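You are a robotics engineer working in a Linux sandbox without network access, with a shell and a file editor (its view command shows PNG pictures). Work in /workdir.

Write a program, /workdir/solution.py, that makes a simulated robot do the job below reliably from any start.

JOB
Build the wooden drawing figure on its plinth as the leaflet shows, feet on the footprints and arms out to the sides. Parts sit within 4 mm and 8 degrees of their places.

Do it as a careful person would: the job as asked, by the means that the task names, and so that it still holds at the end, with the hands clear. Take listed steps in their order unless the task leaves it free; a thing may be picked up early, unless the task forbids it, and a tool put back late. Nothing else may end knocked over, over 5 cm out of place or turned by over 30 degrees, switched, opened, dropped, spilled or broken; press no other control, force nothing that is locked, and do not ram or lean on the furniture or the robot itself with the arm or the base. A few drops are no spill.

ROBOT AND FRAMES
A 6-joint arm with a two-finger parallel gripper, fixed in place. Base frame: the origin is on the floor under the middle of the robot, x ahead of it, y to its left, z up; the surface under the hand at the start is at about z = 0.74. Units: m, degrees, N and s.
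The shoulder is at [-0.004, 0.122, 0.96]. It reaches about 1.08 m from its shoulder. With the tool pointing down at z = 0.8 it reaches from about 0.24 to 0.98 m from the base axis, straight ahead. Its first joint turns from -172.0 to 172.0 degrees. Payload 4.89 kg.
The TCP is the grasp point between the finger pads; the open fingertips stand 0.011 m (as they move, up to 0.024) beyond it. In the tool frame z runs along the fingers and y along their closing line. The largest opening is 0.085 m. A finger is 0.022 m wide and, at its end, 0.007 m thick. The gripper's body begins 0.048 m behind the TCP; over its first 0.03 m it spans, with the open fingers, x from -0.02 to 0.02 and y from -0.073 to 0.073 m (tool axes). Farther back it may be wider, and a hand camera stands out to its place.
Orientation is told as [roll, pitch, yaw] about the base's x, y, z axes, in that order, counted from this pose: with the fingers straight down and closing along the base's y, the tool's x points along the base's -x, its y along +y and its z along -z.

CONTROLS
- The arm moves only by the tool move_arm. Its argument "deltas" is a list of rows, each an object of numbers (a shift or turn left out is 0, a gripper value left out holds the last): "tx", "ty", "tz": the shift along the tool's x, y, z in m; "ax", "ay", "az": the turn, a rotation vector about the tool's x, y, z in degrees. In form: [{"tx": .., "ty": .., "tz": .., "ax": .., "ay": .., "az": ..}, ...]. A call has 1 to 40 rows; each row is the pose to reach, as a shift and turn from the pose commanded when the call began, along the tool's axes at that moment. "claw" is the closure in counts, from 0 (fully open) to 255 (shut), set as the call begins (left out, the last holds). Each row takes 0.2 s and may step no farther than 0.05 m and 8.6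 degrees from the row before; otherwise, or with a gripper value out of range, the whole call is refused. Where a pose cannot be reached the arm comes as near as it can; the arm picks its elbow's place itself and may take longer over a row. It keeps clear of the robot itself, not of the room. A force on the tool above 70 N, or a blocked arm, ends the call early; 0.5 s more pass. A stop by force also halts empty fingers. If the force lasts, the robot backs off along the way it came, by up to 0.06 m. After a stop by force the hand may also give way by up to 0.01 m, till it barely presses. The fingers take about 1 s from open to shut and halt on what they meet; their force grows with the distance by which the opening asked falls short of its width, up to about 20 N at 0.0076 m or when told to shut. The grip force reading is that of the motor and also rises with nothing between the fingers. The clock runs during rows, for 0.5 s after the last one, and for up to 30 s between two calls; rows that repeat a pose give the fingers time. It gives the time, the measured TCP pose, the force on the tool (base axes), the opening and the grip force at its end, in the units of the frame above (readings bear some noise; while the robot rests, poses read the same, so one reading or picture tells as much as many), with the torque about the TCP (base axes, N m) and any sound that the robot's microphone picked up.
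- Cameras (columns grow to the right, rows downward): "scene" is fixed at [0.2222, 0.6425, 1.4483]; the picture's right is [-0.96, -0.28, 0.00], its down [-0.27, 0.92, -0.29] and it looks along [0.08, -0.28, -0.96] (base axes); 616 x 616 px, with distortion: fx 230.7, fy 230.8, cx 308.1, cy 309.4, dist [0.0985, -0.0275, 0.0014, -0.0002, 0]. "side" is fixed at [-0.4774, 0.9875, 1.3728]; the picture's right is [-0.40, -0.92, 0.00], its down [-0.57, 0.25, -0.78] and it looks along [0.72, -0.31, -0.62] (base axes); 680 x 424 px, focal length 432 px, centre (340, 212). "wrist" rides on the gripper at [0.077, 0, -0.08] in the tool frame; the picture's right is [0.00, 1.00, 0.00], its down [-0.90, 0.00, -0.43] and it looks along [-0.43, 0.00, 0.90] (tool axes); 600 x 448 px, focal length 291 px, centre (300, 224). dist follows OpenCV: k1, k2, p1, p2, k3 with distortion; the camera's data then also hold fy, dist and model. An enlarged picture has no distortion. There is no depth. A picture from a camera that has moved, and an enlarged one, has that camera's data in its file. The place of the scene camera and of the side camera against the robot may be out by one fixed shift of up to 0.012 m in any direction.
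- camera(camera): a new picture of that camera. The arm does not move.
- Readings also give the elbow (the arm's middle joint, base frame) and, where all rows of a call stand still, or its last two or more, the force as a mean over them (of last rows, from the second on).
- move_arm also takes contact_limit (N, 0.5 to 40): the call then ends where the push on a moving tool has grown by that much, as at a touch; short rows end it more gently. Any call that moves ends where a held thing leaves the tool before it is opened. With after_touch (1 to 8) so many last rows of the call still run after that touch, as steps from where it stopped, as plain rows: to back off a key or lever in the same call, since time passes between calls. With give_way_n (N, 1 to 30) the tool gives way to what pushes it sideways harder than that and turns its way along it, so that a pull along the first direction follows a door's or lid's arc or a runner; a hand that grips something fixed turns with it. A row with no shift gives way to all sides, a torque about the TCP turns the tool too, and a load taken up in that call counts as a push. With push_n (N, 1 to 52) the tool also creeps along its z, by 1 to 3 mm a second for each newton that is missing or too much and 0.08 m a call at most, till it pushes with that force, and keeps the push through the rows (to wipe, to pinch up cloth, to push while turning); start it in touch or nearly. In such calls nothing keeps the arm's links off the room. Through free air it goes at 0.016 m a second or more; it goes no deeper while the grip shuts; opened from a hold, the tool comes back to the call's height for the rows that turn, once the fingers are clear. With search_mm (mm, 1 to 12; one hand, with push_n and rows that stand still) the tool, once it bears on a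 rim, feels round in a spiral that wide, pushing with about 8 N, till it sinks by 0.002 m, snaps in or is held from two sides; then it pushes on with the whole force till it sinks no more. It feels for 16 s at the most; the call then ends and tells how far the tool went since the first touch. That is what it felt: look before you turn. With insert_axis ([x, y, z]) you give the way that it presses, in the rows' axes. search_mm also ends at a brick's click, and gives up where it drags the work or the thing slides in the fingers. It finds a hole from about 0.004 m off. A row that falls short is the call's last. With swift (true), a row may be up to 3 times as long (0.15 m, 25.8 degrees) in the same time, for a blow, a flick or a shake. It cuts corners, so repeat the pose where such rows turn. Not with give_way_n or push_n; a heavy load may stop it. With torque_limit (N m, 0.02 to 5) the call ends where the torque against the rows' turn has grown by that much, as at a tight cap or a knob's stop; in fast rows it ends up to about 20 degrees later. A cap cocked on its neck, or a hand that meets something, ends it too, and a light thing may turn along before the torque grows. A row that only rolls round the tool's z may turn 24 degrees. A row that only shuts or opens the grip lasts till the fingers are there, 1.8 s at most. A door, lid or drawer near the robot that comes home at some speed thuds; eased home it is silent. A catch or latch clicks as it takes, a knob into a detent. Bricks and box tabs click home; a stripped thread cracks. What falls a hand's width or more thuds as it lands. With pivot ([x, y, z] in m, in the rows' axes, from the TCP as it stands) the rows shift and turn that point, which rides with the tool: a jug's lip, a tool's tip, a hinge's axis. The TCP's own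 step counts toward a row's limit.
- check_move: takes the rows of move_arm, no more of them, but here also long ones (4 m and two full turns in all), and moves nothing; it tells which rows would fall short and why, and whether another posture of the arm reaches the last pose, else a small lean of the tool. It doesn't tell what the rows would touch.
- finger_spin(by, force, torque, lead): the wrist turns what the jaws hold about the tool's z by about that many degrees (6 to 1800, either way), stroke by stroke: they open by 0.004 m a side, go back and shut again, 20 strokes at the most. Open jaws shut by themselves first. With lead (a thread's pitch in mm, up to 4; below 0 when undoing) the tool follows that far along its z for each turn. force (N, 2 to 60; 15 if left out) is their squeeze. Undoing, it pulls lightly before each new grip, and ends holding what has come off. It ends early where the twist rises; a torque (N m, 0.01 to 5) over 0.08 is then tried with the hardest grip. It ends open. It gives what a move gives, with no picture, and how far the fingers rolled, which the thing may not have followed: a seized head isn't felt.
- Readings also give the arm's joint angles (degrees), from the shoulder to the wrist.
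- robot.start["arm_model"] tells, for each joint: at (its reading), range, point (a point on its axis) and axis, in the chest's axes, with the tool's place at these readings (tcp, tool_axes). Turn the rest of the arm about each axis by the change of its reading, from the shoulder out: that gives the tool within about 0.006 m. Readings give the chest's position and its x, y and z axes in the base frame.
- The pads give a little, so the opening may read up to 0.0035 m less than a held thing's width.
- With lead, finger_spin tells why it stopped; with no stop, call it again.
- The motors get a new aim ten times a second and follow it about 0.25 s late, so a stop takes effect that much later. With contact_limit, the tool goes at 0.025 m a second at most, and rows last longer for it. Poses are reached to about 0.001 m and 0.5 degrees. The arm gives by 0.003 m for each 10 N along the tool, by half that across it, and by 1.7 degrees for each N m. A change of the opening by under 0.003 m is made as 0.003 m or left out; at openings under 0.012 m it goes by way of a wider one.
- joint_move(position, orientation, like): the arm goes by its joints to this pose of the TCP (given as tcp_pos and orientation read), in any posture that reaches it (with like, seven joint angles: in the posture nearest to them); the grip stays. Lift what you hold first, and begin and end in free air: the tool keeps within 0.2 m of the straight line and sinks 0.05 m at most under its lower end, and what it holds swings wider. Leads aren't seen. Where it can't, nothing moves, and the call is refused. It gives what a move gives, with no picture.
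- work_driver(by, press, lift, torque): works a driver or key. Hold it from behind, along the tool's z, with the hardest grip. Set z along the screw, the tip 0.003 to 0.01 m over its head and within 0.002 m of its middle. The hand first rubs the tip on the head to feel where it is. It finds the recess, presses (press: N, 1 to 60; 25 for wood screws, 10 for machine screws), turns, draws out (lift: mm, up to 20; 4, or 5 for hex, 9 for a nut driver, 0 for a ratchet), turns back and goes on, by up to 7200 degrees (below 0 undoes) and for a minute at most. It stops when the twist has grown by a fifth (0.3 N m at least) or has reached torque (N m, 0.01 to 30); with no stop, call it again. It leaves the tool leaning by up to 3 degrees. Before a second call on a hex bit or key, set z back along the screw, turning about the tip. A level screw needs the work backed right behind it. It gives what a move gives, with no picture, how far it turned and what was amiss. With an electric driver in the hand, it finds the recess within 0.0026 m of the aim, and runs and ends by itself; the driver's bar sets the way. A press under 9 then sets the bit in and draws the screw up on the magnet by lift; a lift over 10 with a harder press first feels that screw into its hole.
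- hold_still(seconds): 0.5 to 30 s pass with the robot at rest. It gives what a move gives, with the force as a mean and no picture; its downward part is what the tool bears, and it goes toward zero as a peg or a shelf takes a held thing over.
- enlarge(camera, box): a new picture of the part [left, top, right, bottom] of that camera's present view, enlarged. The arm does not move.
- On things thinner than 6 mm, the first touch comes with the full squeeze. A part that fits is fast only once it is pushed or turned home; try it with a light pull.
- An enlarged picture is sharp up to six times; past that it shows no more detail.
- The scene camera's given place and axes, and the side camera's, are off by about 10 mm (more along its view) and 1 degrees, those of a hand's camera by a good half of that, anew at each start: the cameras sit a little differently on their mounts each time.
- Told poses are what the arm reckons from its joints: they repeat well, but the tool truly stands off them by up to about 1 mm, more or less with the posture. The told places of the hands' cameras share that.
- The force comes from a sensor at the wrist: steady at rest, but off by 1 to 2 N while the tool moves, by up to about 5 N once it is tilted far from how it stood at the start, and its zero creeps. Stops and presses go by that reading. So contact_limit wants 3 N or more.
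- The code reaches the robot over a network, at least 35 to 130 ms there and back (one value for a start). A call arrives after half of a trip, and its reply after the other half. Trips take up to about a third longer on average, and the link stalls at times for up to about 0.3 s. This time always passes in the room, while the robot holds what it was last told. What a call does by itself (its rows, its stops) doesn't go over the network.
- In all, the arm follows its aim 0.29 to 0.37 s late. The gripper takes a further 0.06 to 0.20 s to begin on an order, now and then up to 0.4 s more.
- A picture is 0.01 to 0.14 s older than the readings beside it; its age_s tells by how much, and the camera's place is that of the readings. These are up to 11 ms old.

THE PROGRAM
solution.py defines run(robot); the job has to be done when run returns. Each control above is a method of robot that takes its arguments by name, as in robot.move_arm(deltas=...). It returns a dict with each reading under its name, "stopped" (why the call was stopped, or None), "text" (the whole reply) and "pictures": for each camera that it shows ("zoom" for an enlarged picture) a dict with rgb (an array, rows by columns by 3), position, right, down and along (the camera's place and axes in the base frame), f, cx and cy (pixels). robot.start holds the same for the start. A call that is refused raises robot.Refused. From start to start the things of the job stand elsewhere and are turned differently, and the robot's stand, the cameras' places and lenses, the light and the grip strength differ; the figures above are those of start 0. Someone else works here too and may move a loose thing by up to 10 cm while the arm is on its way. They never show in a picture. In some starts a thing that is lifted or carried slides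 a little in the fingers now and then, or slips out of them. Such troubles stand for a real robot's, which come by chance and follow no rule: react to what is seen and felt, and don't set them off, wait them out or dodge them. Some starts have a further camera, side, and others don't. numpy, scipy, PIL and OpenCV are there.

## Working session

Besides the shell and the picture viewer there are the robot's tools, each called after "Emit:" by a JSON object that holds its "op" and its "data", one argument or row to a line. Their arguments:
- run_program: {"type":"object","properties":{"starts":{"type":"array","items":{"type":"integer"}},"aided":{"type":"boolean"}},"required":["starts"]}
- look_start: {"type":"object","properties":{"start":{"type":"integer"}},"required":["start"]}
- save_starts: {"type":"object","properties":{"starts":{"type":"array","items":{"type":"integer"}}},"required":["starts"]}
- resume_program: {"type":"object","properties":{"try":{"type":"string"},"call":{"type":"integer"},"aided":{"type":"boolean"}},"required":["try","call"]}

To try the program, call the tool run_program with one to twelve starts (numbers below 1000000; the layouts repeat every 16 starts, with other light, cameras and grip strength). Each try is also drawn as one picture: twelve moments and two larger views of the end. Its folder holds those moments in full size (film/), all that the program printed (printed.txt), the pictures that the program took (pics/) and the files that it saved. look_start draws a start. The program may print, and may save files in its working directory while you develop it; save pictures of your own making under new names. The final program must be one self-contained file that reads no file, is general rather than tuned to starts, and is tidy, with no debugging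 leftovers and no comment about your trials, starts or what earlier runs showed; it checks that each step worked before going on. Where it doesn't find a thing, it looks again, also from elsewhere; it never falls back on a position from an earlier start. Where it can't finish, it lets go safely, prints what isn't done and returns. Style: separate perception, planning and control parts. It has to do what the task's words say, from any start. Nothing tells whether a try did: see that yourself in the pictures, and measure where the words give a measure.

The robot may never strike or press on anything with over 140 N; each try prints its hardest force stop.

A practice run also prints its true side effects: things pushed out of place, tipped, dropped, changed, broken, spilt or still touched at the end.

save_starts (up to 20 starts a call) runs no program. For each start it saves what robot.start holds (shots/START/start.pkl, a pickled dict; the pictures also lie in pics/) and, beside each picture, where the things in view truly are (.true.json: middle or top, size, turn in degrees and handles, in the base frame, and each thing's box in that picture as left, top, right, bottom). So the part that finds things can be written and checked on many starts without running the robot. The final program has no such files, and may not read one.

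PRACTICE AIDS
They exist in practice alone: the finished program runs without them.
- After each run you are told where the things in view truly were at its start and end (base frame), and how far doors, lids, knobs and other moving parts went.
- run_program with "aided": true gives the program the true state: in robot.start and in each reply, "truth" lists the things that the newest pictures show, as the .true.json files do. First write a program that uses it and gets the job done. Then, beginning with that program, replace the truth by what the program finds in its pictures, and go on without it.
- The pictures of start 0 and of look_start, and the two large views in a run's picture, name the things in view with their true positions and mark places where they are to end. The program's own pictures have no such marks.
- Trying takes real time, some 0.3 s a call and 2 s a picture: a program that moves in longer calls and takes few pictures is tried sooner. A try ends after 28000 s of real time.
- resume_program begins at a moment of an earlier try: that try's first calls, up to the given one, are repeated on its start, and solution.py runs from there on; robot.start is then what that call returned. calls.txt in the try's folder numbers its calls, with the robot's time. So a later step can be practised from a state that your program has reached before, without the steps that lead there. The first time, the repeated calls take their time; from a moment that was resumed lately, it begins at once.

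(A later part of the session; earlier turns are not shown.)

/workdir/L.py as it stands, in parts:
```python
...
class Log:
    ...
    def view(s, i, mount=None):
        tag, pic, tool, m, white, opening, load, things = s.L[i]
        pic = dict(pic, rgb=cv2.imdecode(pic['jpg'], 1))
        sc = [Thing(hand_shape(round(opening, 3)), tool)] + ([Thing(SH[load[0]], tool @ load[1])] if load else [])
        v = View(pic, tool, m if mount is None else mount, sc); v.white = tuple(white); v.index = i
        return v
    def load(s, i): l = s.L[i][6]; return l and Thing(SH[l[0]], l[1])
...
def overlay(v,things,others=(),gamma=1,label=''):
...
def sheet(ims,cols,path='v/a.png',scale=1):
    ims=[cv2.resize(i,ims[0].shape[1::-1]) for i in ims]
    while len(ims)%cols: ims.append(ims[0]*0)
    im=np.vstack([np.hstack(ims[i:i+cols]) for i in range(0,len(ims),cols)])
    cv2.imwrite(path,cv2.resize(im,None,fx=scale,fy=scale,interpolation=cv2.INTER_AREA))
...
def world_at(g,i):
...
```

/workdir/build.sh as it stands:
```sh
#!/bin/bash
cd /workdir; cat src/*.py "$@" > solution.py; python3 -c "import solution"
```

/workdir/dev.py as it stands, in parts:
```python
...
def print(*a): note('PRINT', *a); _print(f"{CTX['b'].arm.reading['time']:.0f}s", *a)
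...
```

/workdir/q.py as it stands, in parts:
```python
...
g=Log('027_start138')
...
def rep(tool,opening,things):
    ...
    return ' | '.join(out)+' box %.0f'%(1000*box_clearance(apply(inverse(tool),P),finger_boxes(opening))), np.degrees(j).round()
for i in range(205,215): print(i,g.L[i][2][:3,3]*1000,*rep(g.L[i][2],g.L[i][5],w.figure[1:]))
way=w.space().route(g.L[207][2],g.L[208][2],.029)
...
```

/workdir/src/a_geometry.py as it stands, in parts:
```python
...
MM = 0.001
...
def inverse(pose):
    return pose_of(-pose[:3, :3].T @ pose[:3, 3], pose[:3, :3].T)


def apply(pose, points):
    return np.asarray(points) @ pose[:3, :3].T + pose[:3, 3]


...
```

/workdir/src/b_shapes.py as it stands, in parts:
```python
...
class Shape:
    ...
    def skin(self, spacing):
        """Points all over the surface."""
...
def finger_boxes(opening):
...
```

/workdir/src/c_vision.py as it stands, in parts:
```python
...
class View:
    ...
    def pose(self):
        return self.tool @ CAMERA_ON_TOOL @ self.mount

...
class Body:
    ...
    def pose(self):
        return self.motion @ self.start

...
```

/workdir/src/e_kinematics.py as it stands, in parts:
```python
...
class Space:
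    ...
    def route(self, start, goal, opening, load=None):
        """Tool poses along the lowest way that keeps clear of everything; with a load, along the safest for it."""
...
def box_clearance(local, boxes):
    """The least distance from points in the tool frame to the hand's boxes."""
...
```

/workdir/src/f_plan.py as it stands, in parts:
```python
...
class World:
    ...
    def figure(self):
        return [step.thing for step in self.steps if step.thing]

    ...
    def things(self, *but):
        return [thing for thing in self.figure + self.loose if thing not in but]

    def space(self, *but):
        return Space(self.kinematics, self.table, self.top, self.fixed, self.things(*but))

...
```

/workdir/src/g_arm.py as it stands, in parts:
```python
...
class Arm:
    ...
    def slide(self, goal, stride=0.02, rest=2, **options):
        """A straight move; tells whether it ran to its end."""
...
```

View /workdir/v/a.png

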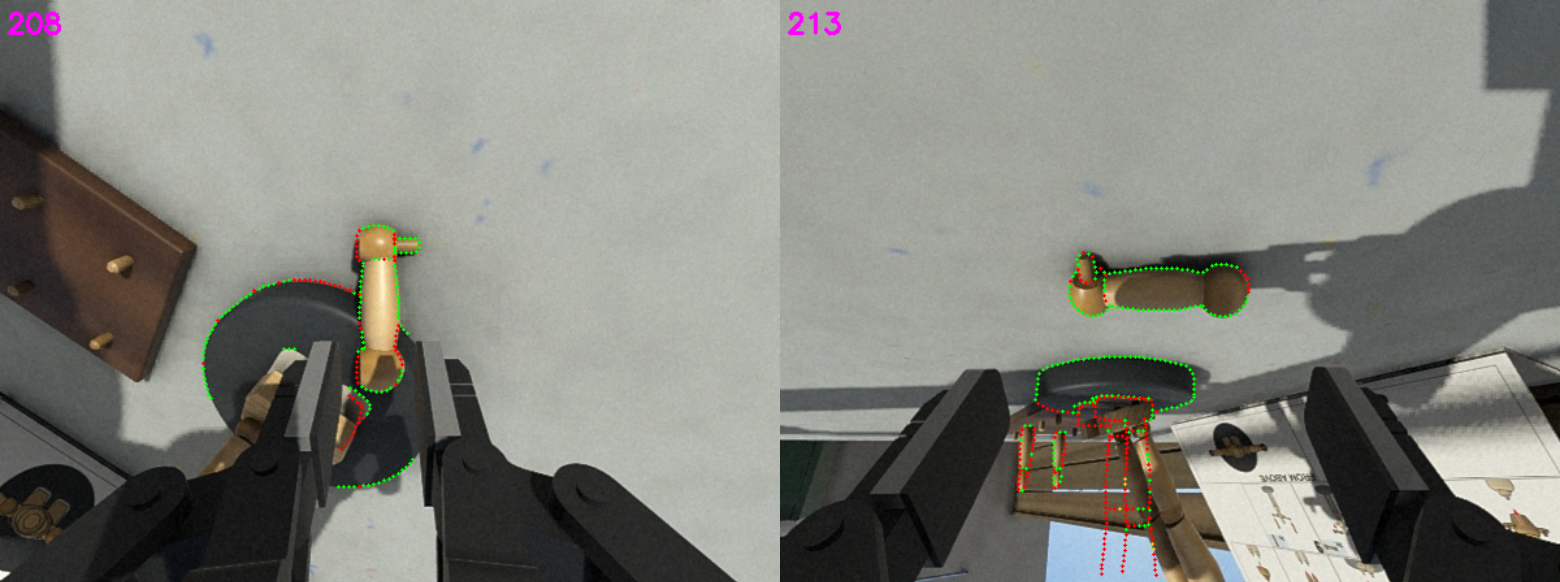

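```bash
cd /workdir && cat > q2.py <<'E'
exec(open('q.py').read().split('for i in range(205')[0])
w=world_at(g,206)
way=w.space().route(g.L[206][2],g.L[207][2],.029)
print(len(way))
for p in way[::2]: print(p[:3,3]*1000,*rep(p,.029,w.figure[1:]))
sheet([overlay(g.view(i),g.things(i),label=str(i),gamma=.7) for i in (206,207,209,208)],2,'v/a.png')
E
python3 q2.py; sed -n 453,457p runs/027_start138/calls.txt; ls runs/027_start138/pics | head -5
```

```text
137
[105.01 707.06 826.04]  box 16 [ 80.  41.  83. 124. 102.   1.]
[105.38 709.14 838.83]  box 15 [ 80.  40.  82. 122. 102.   1.]
[105.71 710.92 851.73]  box 16 [ 80.  40.  81. 120. 102.   1.]
[105.97 712.39 864.74] w3/body:38 upper arm [ -68.  -46. -114.] box 15 [ 80.  39.  80. 119. 102.   1.]
[106.18 713.54 877.86] w3/body:37 upper arm [ -67.  -43. -103.] box 16 [ 80.  38.  79. 117. 102.   1.]
[106.33 714.37 891.08] w3/body:39 upper arm [-66. -41. -92.] box 15 [ 80.  37.  78. 115. 102.   1.]
[106.42 714.89 904.38]  box 14 [ 80.  37.  77. 114. 102.   1.]
[106.46 715.08 917.76]  box 13 [ 80.  36.  76. 112. 102.   1.]
[106.43 714.94 931.21]  box 12 [ 80.  35.  75. 111. 102.   1.]
[106.35 714.47 944.72]  box 14 [ 80.  35.  74. 109. 102.   1.]
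[106.2  713.67 958.28]  box 14 [ 80.  34.  74. 107. 102.   1.]
[106.   712.53 971.89]  box 17 [ 80.  33.  73. 106. 102.   1.]
[105.73 711.06 985.52]  box 18 [ 80.  33.  72. 104. 102.   1.]
[105.41 709.25 999.18]  box 17 [ 80.  32.  71. 102. 102.   1.]
[ 105.02  707.1  1012.86]  box 20 [ 80.  31.  70. 101. 102.   1.]
[ 105.77  703.26 1020.15]  box 20 [ 80.  30.  70. 100. 103.   1.]
[ 107.66  697.93 1021.  ]  box 18 [ 79.  30.  71. 101. 103.   1.]
[ 109.5   692.56 1021.79]  box 18 [ 79.  29.  72. 101. 103.   1.]
[ 111.29  687.12 1022.51]  box 20 [ 79.  28.  73. 101. 103.   0.]
[ 113.02  681.64 1023.16]  box 23 [ 79.  27.  74. 102. 103.   0.]
[ 114.71  676.11 1023.74]  box 28 [ 78.  26.  75. 102. 103.  -0.]
[ 116.34  670.53 1024.25]  box 33 [ 78.  26.  77. 102. 103.  -0.]
[ 117.91  664.9  1024.7 ]  box 38 [ 78.  25.  78. 103. 103.  -1.]
[ 119.43  659.22 1025.07]  box 43 [ 78.  24.  79. 103. 103.  -1.]
[ 120.9   653.5  1025.38]  box 49 [ 78.  23.  80. 103. 103.  -1.]
[ 122.31  647.74 1025.61]  box 55 [ 77.  23.  81. 104. 103.  -1.]
[ 123.67  641.94 1025.78]  box 235 [ 77.  22.  82. 104. 103.  -2.]
[ 124.97  636.09 1025.87]  box 236 [ 77.  21.  83. 105. 103.  -2.]
[ 126.22  630.21 1025.9 ]  box 1000 [ 77.  20.  84. 105. 103.  -2.]
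[ 127.41  624.28 1025.85]  box 1000 [ 76.  19.  85. 105. 103.  -2.]
[ 128.54  618.33 1025.73]  box 1000 [ 76.  19.  86. 106. 103.  -3.]
[ 129.62  612.33 1025.54]  box 1000 [ 76.  18.  88. 106. 103.  -3.]
[ 130.64  606.31 1025.27]  box 1000 [ 76.  17.  89. 106. 103.  -3.]
[ 131.61  600.25 1024.94]  box 1000 [ 75.  16.  90. 107. 103.  -3.]
[ 132.52  594.16 1024.53]  box 1000 [ 75.  15.  91. 107. 103.  -3.]
[ 133.37  588.04 1024.04]  box 1000 [ 75.  15.  92. 108. 103.  -4.]
[ 134.17  581.89 1023.49]  box 1000 [ 75.  14.  93. 108. 103.  -4.]
[ 134.91  575.72 1022.86]  box 1000 [ 75.  13.  94. 108. 103.  -4.]
[ 135.6   569.52 1022.16]  box 1000 [ 74.  12.  95. 109. 103.  -4.]
[ 136.22  563.3  1021.38]  box 1000 [ 74.  12.  96. 109. 103.  -5.]
[ 136.79  557.06 1020.53]  box 1000 [ 74.  11.  97. 109. 103.  -5.]
[ 140.82  563.43 1021.05]  box 1000 [ 74.  12.  96. 109. 103.  -5.]
[ 144.9   569.75 1021.48]  box 1000 [ 73.  12.  95. 109. 103.  -5.]
[ 149.01  576.03 1021.81]  box 1000 [ 73.  13.  94. 109. 103.  -6.]
[ 153.16  582.26 1022.06]  box 1000 [ 73.  14.  93. 109. 103.  -6.]
[ 157.35  588.43 1022.22]  box 1000 [ 73.  15.  92. 108. 103.  -6.]
[ 161.57  594.55 1022.29]  box 1000 [ 73.  16.  91. 108. 103.  -6.]
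[ 165.84  600.61 1022.27]  box 1000 [ 72.  17.  90. 108. 103.  -6.]
[ 170.13  606.62 1022.17]  box 1000 [ 72.  18.  89. 108. 103.  -7.]
[ 174.46  612.57 1021.97]  box 1000 [ 72.  18.  87. 107. 103.  -7.]
[ 178.83  618.46 1021.69]  box 1000 [ 72.  19.  86. 107. 103.  -7.]
[ 183.22  624.29 1021.32]  box 218 [ 72.  20.  85. 107. 103.  -7.]
[ 187.65  630.06 1020.87]  box 216 [ 71.  21.  84. 107. 103.  -8.]
[ 192.11  635.76 1020.33]  box 40 [ 71.  22.  83. 107. 103.  -8.]
[ 196.6  641.4 1019.7]  box 35 [ 71.  23.  82. 106. 103.  -8.]
[ 197.3   643.42 1006.66]  box 30 [ 71.  23.  83. 108. 103.  -8.]
[197.89 645.12 993.64]  box 27 [ 71.  24.  84. 110. 103.  -8.]
[198.37 646.51 980.65] w3/body:33 head [-62.  -2. -75.] box 23 [ 71.  25.  85. 111. 103.  -8.]
[198.74 647.57 967.71] w3/body:25 head [-61.  -5. -87.] box 22 [ 71.  26.  85. 113. 103.  -8.]
[199.   648.32 954.81] w3/body:20 head [ -60.   -8. -100.] box 21 [ 71.  27.  86. 115. 103.  -8.]
[199.15 648.76 941.98] w3/body:17 head [ -59.  -10. -108.] box 21 [ 71.  27.  87. 116. 103.  -8.]
[199.19 648.89 929.21] w3/body:15 head [ -58.  -12. -115.] box 20 [ 71.  28.  88. 118. 103.  -8.]
[199.13 648.71 916.52] w3/body:16 head [ -58.  -13. -128.] box 21 [ 71.  29.  89. 120. 103.  -8.]
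[198.96 648.23 903.92] w3/body:15 chest [-53. -14. -98.] box 21 [ 71.  30.  90. 121. 103.  -8.]
[198.69 647.45 891.41] w3/body:13 chest [ -54.  -17. -110.] box 22 [ 71.  30.  91. 123. 103.  -8.]
[198.32 646.37 879.01] w3/body:14 chest [ -55.  -18. -117.] box 23 [ 71.  31.  92. 125. 103.  -8.]
[197.85 645.   866.72] w3/body:16 chest [ -57.  -18. -119.] box 32 [ 71.  32.  93. 126. 103.  -8.]
[197.27 643.34 854.54] w2:36 head [ -66.  -27. -198.] | w3/body:18 chest [ -59.  -21. -131.] box 34 [ 71.  33.  94. 128. 103.  -8.]
[196.6 641.4 842.5] w2:34 head [ -68.  -30. -210.] | w3/body:21 chest [ -61.  -24. -143.] box 36 [ 71.  33.  94. 129. 103.  -8.]
453 805.5 s move_arm
454 805.6 s enlarge
455 810.4 s move_arm
456 810.5 s enlarge
457 815.3 s move_arm
000_scene.json
000_scene.png
000_side.json
000_side.png
000_wrist.json
```

View /workdir/v/a.png

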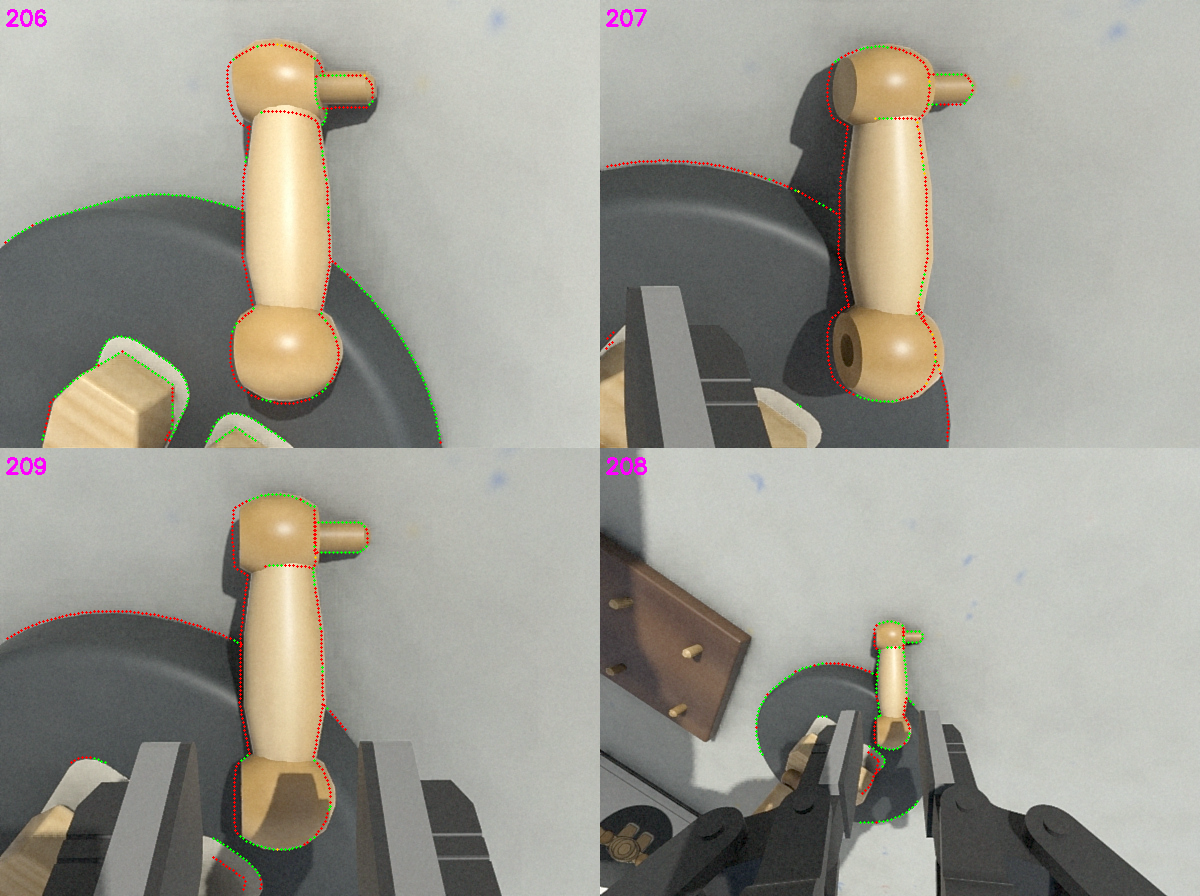

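```bash
cd /workdir && cat > q2.py <<'E'
exec(open('q.py').read().split('for i in range(205')[0])
w=world_at(g,206)
print([(t.shape.name,(t.middle*1000).round()) for t in w.figure])
way=w.space().route(g.L[206][2],g.L[207][2],.029)
for p in way[:40:2]+way[-32::2]:
    best=(9,)
    for th in w.figure[1:]:
        P=apply(inverse(p),apply(th.pose,th.shape.skin(3*MM)))
        d=np.array([box_clearance(q[None],finger_boxes(.029)) for q in P]); k=d.argmin()
        best=min(best,(round(d[k]*1000),th.shape.name,tuple((P[k]*1000).round())),key=lambda b:b[0]) if d[k]<.5 and best[0]!=9 or d[k]<.5 and best==(9,) and False else ((round(d[k]*1000),th.shape.name,tuple((P[k]*1000).round())) if best==(9,) and d[k]<.5 else best)
    print((p[:3,3]*1000).round(),best)
print(g.L[206][2].round(2))
E
python3 q2.py
```

```text
[('plinth', array([202., 710., 750.])), ('foot', array([191., 721., 770.])), ('foot', array([211., 699., 770.])), ('shin', array([197., 727., 816.])), ('shin', array([218., 706., 817.])), ('thigh', array([197., 728., 881.])), ('thigh', array([218., 706., 880.])), ('pelvis', array([208., 717., 929.])), ('chest', array([206., 718., 988.])), ('head', array([ 202.,  722., 1043.])), ('upper arm', array([163., 762., 993.]))]
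[105. 707. 826.] (16, 'thigh', (np.float64(-35.0), np.float64(-85.0), np.float64(-33.0)))
[105. 709. 839.] (15, 'thigh', (np.float64(-34.0), np.float64(-84.0), np.float64(-33.0)))
[106. 711. 852.] (17, 'thigh', (np.float64(-34.0), np.float64(-86.0), np.float64(-36.0)))
[106. 712. 865.] (15, 'pelvis', (np.float64(-35.0), np.float64(-85.0), np.float64(-35.0)))
[106. 714. 878.] (15, 'pelvis', (np.float64(-33.0), np.float64(-85.0), np.float64(-33.0)))
[106. 714. 891.] (16, 'chest', (np.float64(-35.0), np.float64(-86.0), np.float64(-75.0)))
[106. 715. 904.] (14, 'chest', (np.float64(-34.0), np.float64(-83.0), np.float64(-62.0)))
[106. 715. 918.] (13, 'chest', (np.float64(-33.0), np.float64(-82.0), np.float64(-50.0)))
[106. 715. 931.] (12, 'chest', (np.float64(-31.0), np.float64(-81.0), np.float64(-36.0)))
[106. 714. 945.] (14, 'chest', (np.float64(-32.0), np.float64(-84.0), np.float64(-37.0)))
[106. 714. 958.] (15, 'chest', (np.float64(-34.0), np.float64(-73.0), np.float64(-10.0)))
[106. 713. 972.] (17, 'upper arm', (np.float64(-37.0), np.float64(-71.0), np.float64(-10.0)))
[106. 711. 986.] (18, 'head', (np.float64(-30.0), np.float64(-88.0), np.float64(-39.0)))
[105. 709. 999.] (17, 'head', (np.float64(-30.0), np.float64(-86.0), np.float64(-31.0)))
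[ 105.  707. 1013.] (20, 'head', (np.float64(-35.0), np.float64(-89.0), np.float64(-28.0)))
[ 106.  703. 1020.] (20, 'head', (np.float64(-38.0), np.float64(-79.0), np.float64(-7.0)))
[ 108.  698. 1021.] (19, 'head', (np.float64(-35.0), np.float64(-78.0), np.float64(-7.0)))
[ 109.  693. 1022.] (19, 'head', (np.float64(-39.0), np.float64(-77.0), np.float64(-9.0)))
[ 111.  687. 1023.] (20, 'head', (np.float64(-40.0), np.float64(-78.0), np.float64(-6.0)))
[ 113.  682. 1023.] (23, 'head', (np.float64(-43.0), np.float64(-80.0), np.float64(-4.0)))
[ 190.  633. 1021.] (42, 'chest', (np.float64(-58.0), np.float64(-22.0), np.float64(29.0)))
[ 194.  639. 1020.] (38, 'chest', (np.float64(-52.0), np.float64(-18.0), np.float64(34.0)))
[ 197.  642. 1013.] (32, 'chest', (np.float64(-48.0), np.float64(-19.0), np.float64(21.0)))
[ 198.  644. 1000.] (29, 'chest', (np.float64(-45.0), np.float64(-20.0), np.float64(15.0)))
[198. 646. 987.] (24, 'chest', (np.float64(-44.0), np.float64(-23.0), np.float64(-2.0)))
[199. 647. 974.] (22, 'chest', (np.float64(-42.0), np.float64(-26.0), np.float64(-11.0)))
[199. 648. 961.] (21, 'chest', (np.float64(-41.0), np.float64(-28.0), np.float64(-24.0)))
[199. 649. 948.] (21, 'chest', (np.float64(-41.0), np.float64(-31.0), np.float64(-36.0)))
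[199. 649. 936.] (20, 'chest', (np.float64(-40.0), np.float64(-34.0), np.float64(-49.0)))
[199. 649. 923.] (21, 'chest', (np.float64(-41.0), np.float64(-37.0), np.float64(-61.0)))
[199. 649. 910.] (21, 'chest', (np.float64(-41.0), np.float64(-40.0), np.float64(-73.0)))
[199. 648. 898.] (22, 'chest', (np.float64(-42.0), np.float64(-43.0), np.float64(-86.0)))
[199. 647. 885.] (22, 'chest', (np.float64(-42.0), np.float64(-45.0), np.float64(-98.0)))
[198. 646. 873.] (29, 'chest', (np.float64(-47.0), np.float64(-54.0), np.float64(-109.0)))
[198. 644. 861.] (33, 'thigh', (np.float64(-53.0), np.float64(-14.0), np.float64(-23.0)))
[197. 642. 849.] (35, 'thigh', (np.float64(-55.0), np.float64(-17.0), np.float64(-35.0)))
[[-0.2  -0.96  0.21  0.1 ]
 [-0.98  0.19 -0.04  0.71]
 [-0.   -0.22 -0.98  0.82]
 [ 0.    0.    0.    1.  ]]
```

```bash
cd /workdir && python3 - <<'E'
import cv2,glob,numpy as np
fs=['start0/pics/000_side.png','start0/pics/000_scene.png']+sorted(glob.glob('shots/*/pics/*side*.png'))[:0]
a=cv2.imread(fs[0]); print(a.shape); 
import json
ims=[]
for f in sorted(glob.glob('runs/02[67]*/film/1[01]*.png'))[:12]:
    im=cv2.imread(f); ims.append(cv2.resize(im,(400,400)))
cv2.imwrite('v/a.png',np.vstack([np.hstack(ims[i:i+4]) for i in (0,4,8)]))
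cv2.imwrite('v/b.png',cv2.resize(a,None,fx=2,fy=2,interpolation=cv2.INTER_CUBIC))
E
```

```text
(424, 680, 3)
```

View /workdir/v/a.png

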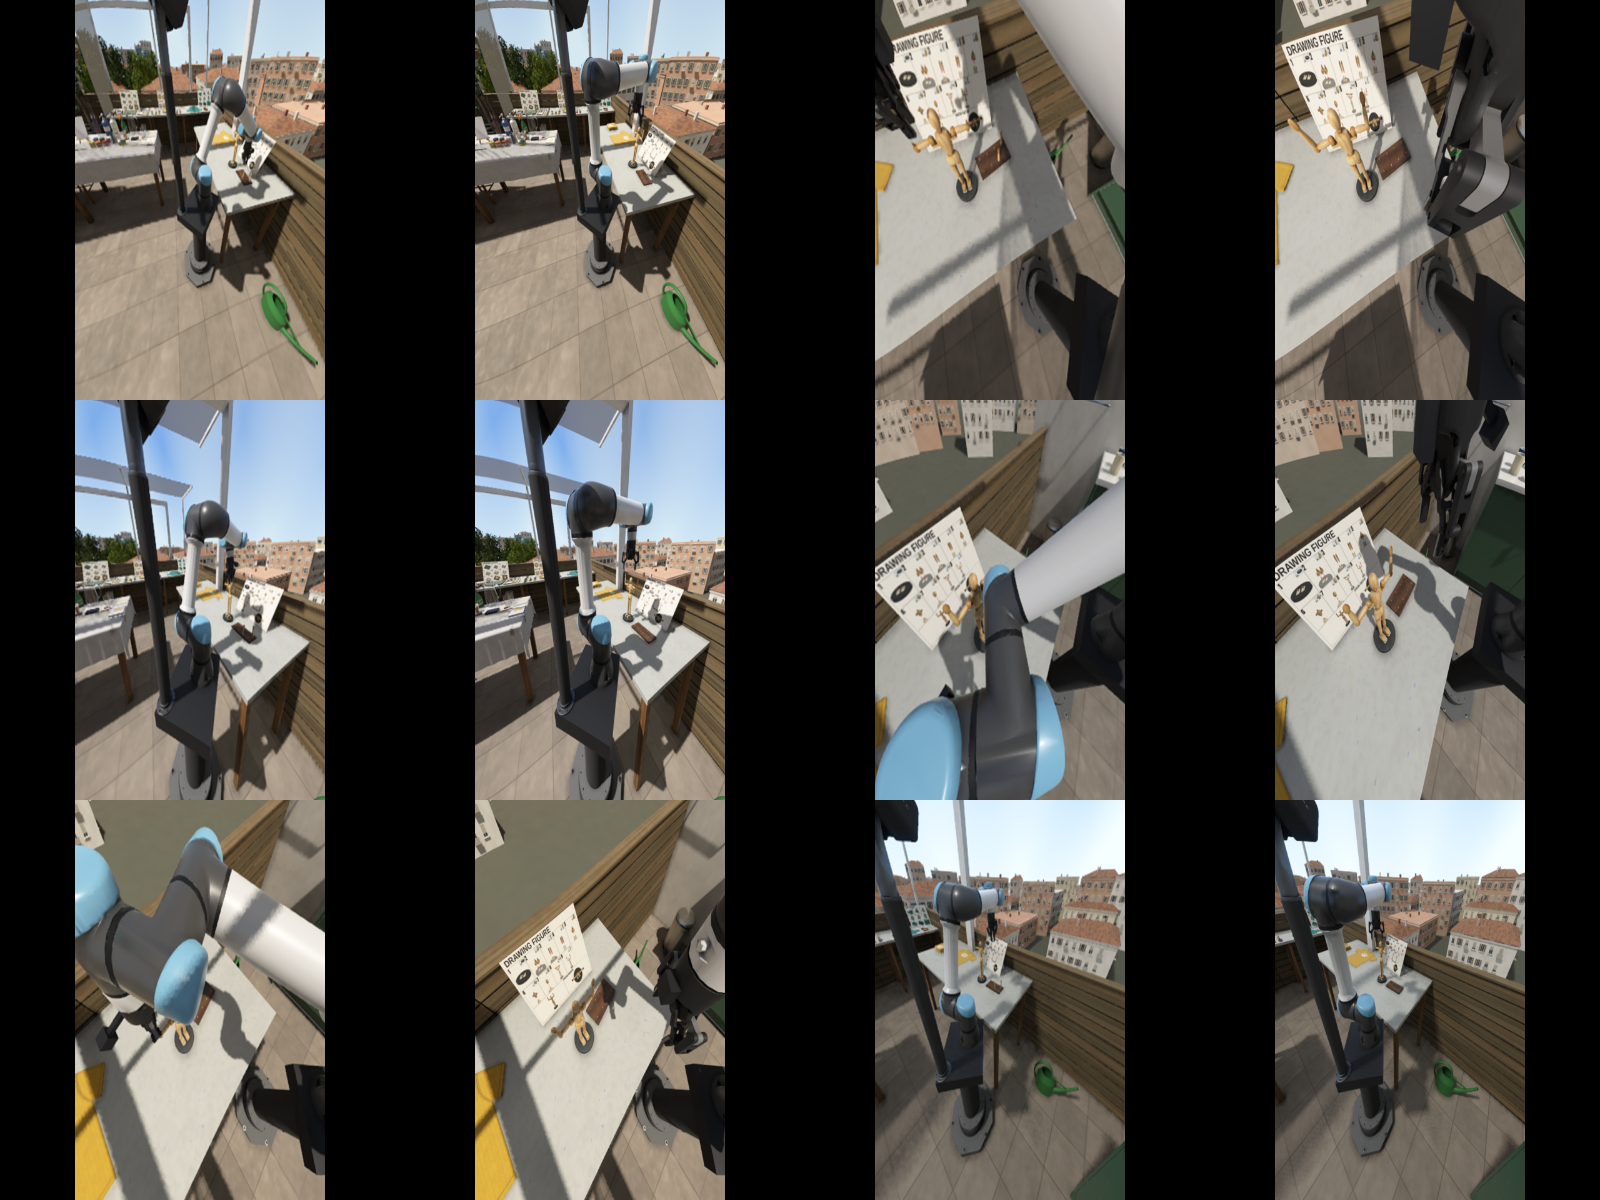

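```bash
cd /workdir && cat > q2.py <<'E'
from L import *
g=Log('027_start138'); w=world_at(g,206)
way=w.space().route(g.L[206][2],g.L[207][2],.029)
pickle.dump(way,open('way.pkl','wb'))
E
python3 q2.py; cat > exp10.py <<'E'

import pickle
def run(robot):
    way = pickle.load(open('/workdir/way.pkl', 'rb'))
    s = dict(robot.hold_still(seconds=.5)); s['pictures'] = robot.camera(camera='wrist')['pictures']
    robot.start = s
    arm = Arm(robot); last = None
    for k, p in list(enumerate(way))[1::3]:
        arm.slide(p, stride=0.005)
        r = robot.camera(camera='side')
        t = {x['name'] if 'name' in x else str(x)[:30]: x for x in r['truth']} if isinstance(r['truth'], list) else r['truth']
        h = [str(v.get('middle')) for n, v in t.items() if 'head' in n or 'chest' in n]
        if h != last: print(k, (arm.pose[:3, 3] * 1000).round(), h, arm.force)
        last = h
E
./build.sh exp10.py
```

```text
(no output)
```

Emit:
{"op": "resume_program", "data": {
  "try": "027_start138",
  "call": 454,
  "aided": true
}}

```text
start 138: the program ran to its end; ended at 888 s after 94 calls; force stops 0; side effects: none; picture: runs/028_start138/film.png
truly, at the start (base frame, m): wooden foot middle [0.28, 0.806, 0.757], turned -57.0 degrees; wooden foot middle [0.014, 0.888, 0.757], turned 4.0 degrees; wooden shin middle [0.424, 0.64, 0.775], turned -95.0 degrees; wooden shin middle [0.356, 0.472, 0.775], turned 21.0 degrees; wooden thigh middle [0.084, 0.809, 0.779], turned 137.0 degrees; wooden thigh middle [0.424, 0.455, 0.779], turned 40.0 degrees; wooden pelvis middle [0.14, 0.972, 0.767], turned 88.0 degrees; wooden chest middle [0.215, 0.875, 0.779], turned 58.0 degrees; wooden head middle [0.357, 0.723, 0.76], turned -56.0 degrees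; wooden upper arm middle [0.131, 0.553, 0.753], turned -145.0 degrees; wooden upper arm middle [0.1, 0.476, 0.753], turned -39.0 degrees; wooden forearm middle [0.356, 0.55, 0.787], turned -45.0 degrees; wooden forearm middle [0.435, 0.555, 0.787], turned -45.0 degrees; peg board middle [0.358, 0.589, 0.751], turned -45.0 degrees
truly, at the end (base frame, m): wooden foot middle [0.19, 0.719, 0.777], turned -46.0 degrees; wooden foot middle [0.21, 0.699, 0.777], turned -45.0 degrees; wooden shin middle [0.197, 0.727, 0.818], turned -80.0 degrees; wooden shin middle [0.218, 0.706, 0.818], turned -147.0 degrees; wooden thigh middle [0.197, 0.727, 0.882], turned -133.0 degrees; wooden thigh middle [0.218, 0.706, 0.882], turned 32.0 degrees; wooden pelvis middle [0.208, 0.716, 0.938], turned -46.0 degrees; wooden chest middle [0.206, 0.719, 0.994], turned -46.0 degrees; wooden head middle [0.202, 0.723, 1.042], turned 33.0 degrees; wooden upper arm middle [0.146, 0.659, 0.758], turned -95.0 degrees; wooden upper arm middle [0.162, 0.763, 0.997], turned 135.0 degrees; wooden forearm middle [0.356, 0.55, 0.787], turned -45.0 degrees; wooden forearm middle [0.435, 0.555, 0.787], turned -45.0 degrees; figure plinth middle [0.201, 0.71, 0.755], turned -45.0 degrees; peg board middle [0.358, 0.589, 0.751], turned -45.0 degrees; leaflet middle [0.423, 0.917, 0.873], turned -45.0 degrees
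1 [105. 708. 832.] ['None', 'None'] [1.03 0.78 0.35]
```

```bash
cd /workdir && ls && cat build.sh && wc -l src/*.py && cat src/g_arm.py
```

```text
L.py
build.sh
cal0.py
d1.py
d2.py
d3.py
d4.py
d5.py
d6.py
d7.py
d8.py
d9.py
dev.py
drop.py
e1.py
e2.py
e3.py
e4.py
e5.py
e6.py
e7.py
exp1.py
exp10.py
exp2.py
exp3.py
exp4.py
exp4r.py
exp5.py
exp6.py
exp7.py
exp8.py
exp9.py
exp_common.py
fit0.py
lib0.py
mount004.npy
o1.txt
o2.txt
o3.txt
old
pics
q.py
q2.py
rect0.py
res.py
runs
sf.py
shape0.py
shape1.py
shots
show.py
skew.py
solution.py
src
start0
sub.py
t1.py
t2.py
t3.py
two.sh
v
way.pkl
#!/bin/bash
cd /workdir; cat src/*.py "$@" > solution.py; python3 -c "import solution"
    97 src/a_geometry.py
   264 src/b_shapes.py
   324 src/c_vision.py
   359 src/d_survey.py
   208 src/e_kinematics.py
   238 src/f_grasps.py
   244 src/f_plan.py
   120 src/g_arm.py
   215 src/h_scout.py
   227 src/i_builder.py
  2296 total
# ======================================================================================
# Control, part 1: the arm, the fingers and the wrist camera
# ======================================================================================

class Arm:
    def __init__(self, robot):
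        self.robot, self.reading = robot, robot.start
        self.lens = robot.start["pictures"]["wrist"]
        self.mount, self.white = np.eye(4), (0.0, 0.0, 0.0)
        self.aim = self.pose
        self.load = None  # the held thing, in the tool frame
        self.grasp = None

    @property
    def pose(self):
        rotation = Rotation.from_euler("xyz", self.reading["orientation"], degrees=True).as_matrix()
        return pose_of(self.reading["tcp_pos"], rotation @ TOOL_DOWN)

    @property
    def opening(self):
        return max(self.reading["opening"], 0.0)

    @property
    def held(self):
        return self.load and Thing(self.load.shape, self.pose @ self.load.pose)

    @property
    def force(self):
        return np.array(self.reading.get("mean force", self.reading["contact_force"]))

    def send(self, poses, rest, **options):
        """One call through the poses; tells whether it ran to its end."""
        back, rows = inverse(self.aim), []
        for pose in poses:
            step = back @ pose
            values = np.r_[step[:3, 3], turn_vector(step[:3, :3]) / DEG]
            rows.append(dict(zip(("tx", "ty", "tz", "ax", "ay", "az"), map(float, values))))
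        try:
            self.reading = self.robot.move_arm(deltas=rows + rows[-1:] * rest, **options)
        except self.robot.Refused as refusal:
            self.aim = self.pose
            raise Trouble(f"a move was refused: {refusal}")
        self.reckon(poses[-1])
        if self.load and (self.opening < 0.003 or "left the tool" in (self.reading["stopped"] or "")):
            name, self.load = self.load.shape.name, None
            raise Trouble(f"the {name} slipped out of the fingers")
        return not self.reading["stopped"] and gap(self.pose, poses[-1])[0] < 0.012

    def reckon(self, asked):
        """Keeps track of the commanded pose. The arm follows it in coarse steps, so readings correct it only slowly."""
        distance, angle = gap(asked, self.pose)
        if self.reading["stopped"] or distance > 0.012:
            self.aim = self.pose
        elif np.linalg.norm(self.force) > 3:
            self.aim = asked
        else:
            error = inverse(asked) @ self.pose
            self.aim = asked @ pose_of(error[:3, 3] * max(0.15, 1 - 1.0 * MM / (distance + 1e-9)),
                                       turn(turn_vector(error[:3, :3]) * max(0.08, 1 - 0.5 * DEG / (angle + 1e-9))))

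    def follow(self, way, rest=2, **options):
        """Runs along a finely drawn way, more slowly with a part in the fingers."""
        poses, last, stride = [], self.aim, 0.024 if self.load else 0.042
        for pose, following in zip(way, way[1:]):
            distance, angle = gap(last, following)
            if distance > min(0.02 + 0.01 * len(poses), stride) or angle > 7.6 * DEG:
                poses.append(pose)
                last = pose
        poses.append(way[-1])
        while poses:
            some = list(itertools.takewhile(lambda pose: gap(self.aim, pose)[1] < 165 * DEG, poses[:36]))
            poses = poses[len(some):]
            if not self.send(some, 0 if poses else rest, **options):
                if self.reading["stopped"]:
                    raise Trouble(f"the arm was stopped on its way ({self.reading['stopped']})")
                raise NoWay("the arm fell short")

    def slide(self, goal, stride=0.02, rest=2, **options):
        """A straight move; tells whether it ran to its end."""
        start = self.aim
        distance, angle = gap(start, goal)
        count = int(np.clip(max(distance / stride, angle / (5 * DEG)), 0, 35)) + 1
        spin = turn_vector(goal[:3, :3] @ start[:3, :3].T)
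        return self.send([pose_of(start[:3, 3] + share * (goal - start)[:3, 3], turn(share * spin) @ start[:3, :3])
                          for share in np.arange(1, count + 1) / count], rest, **options)

    @staticmethod
    def claw_for(opening):
        return int(np.clip(round((0.0853 - opening) / 0.000334), 0, 255))

    def set_fingers(self, opening):
        self.send([self.aim], 2, claw=self.claw_for(opening))

    def grip(self, thing, grasp):
        """Shuts the fingers on a thing; tells whether they stopped at its width."""
        load = Thing(thing.shape, inverse(self.pose) @ thing.pose)
        self.set_fingers(0)
        if abs(self.opening - grasp.width + 0.0005) < 0.003:
            self.load, self.grasp = load, grasp
        return self.load is not None

    def release(self, grasp):
        self.load = None
        self.set_fingers(grasp.opening)

    def look(self, points=None, margin=1.15):
        """A picture from the wrist, enlarged round the points if there are any."""
        tool = self.pose
        whole = View(self.lens, tool, self.mount)
        pixels = np.clip([(0, 0), whole.size] if points is None else whole.project(points) + 0.5, 0, whole.size)
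        low, high = pixels.min(0), pixels.max(0)
        half = np.clip(np.max((high - low + 12) / whole.size) * margin, 0.17, 0.999) * whole.size / 2
        middle = np.clip((low + high) / 2, half + 0.01, whole.size - half - 0.01)
        box = [float(value) for value in np.r_[middle - half, middle + half]]
        screens = [Thing(hand_shape(round(self.opening, 3)), tool)] + [self.held] * bool(self.load)
        view = View(self.robot.enlarge(camera="wrist", box=box)["pictures"]["zoom"], tool, self.mount, screens)
        view.white = self.white
        return view
```

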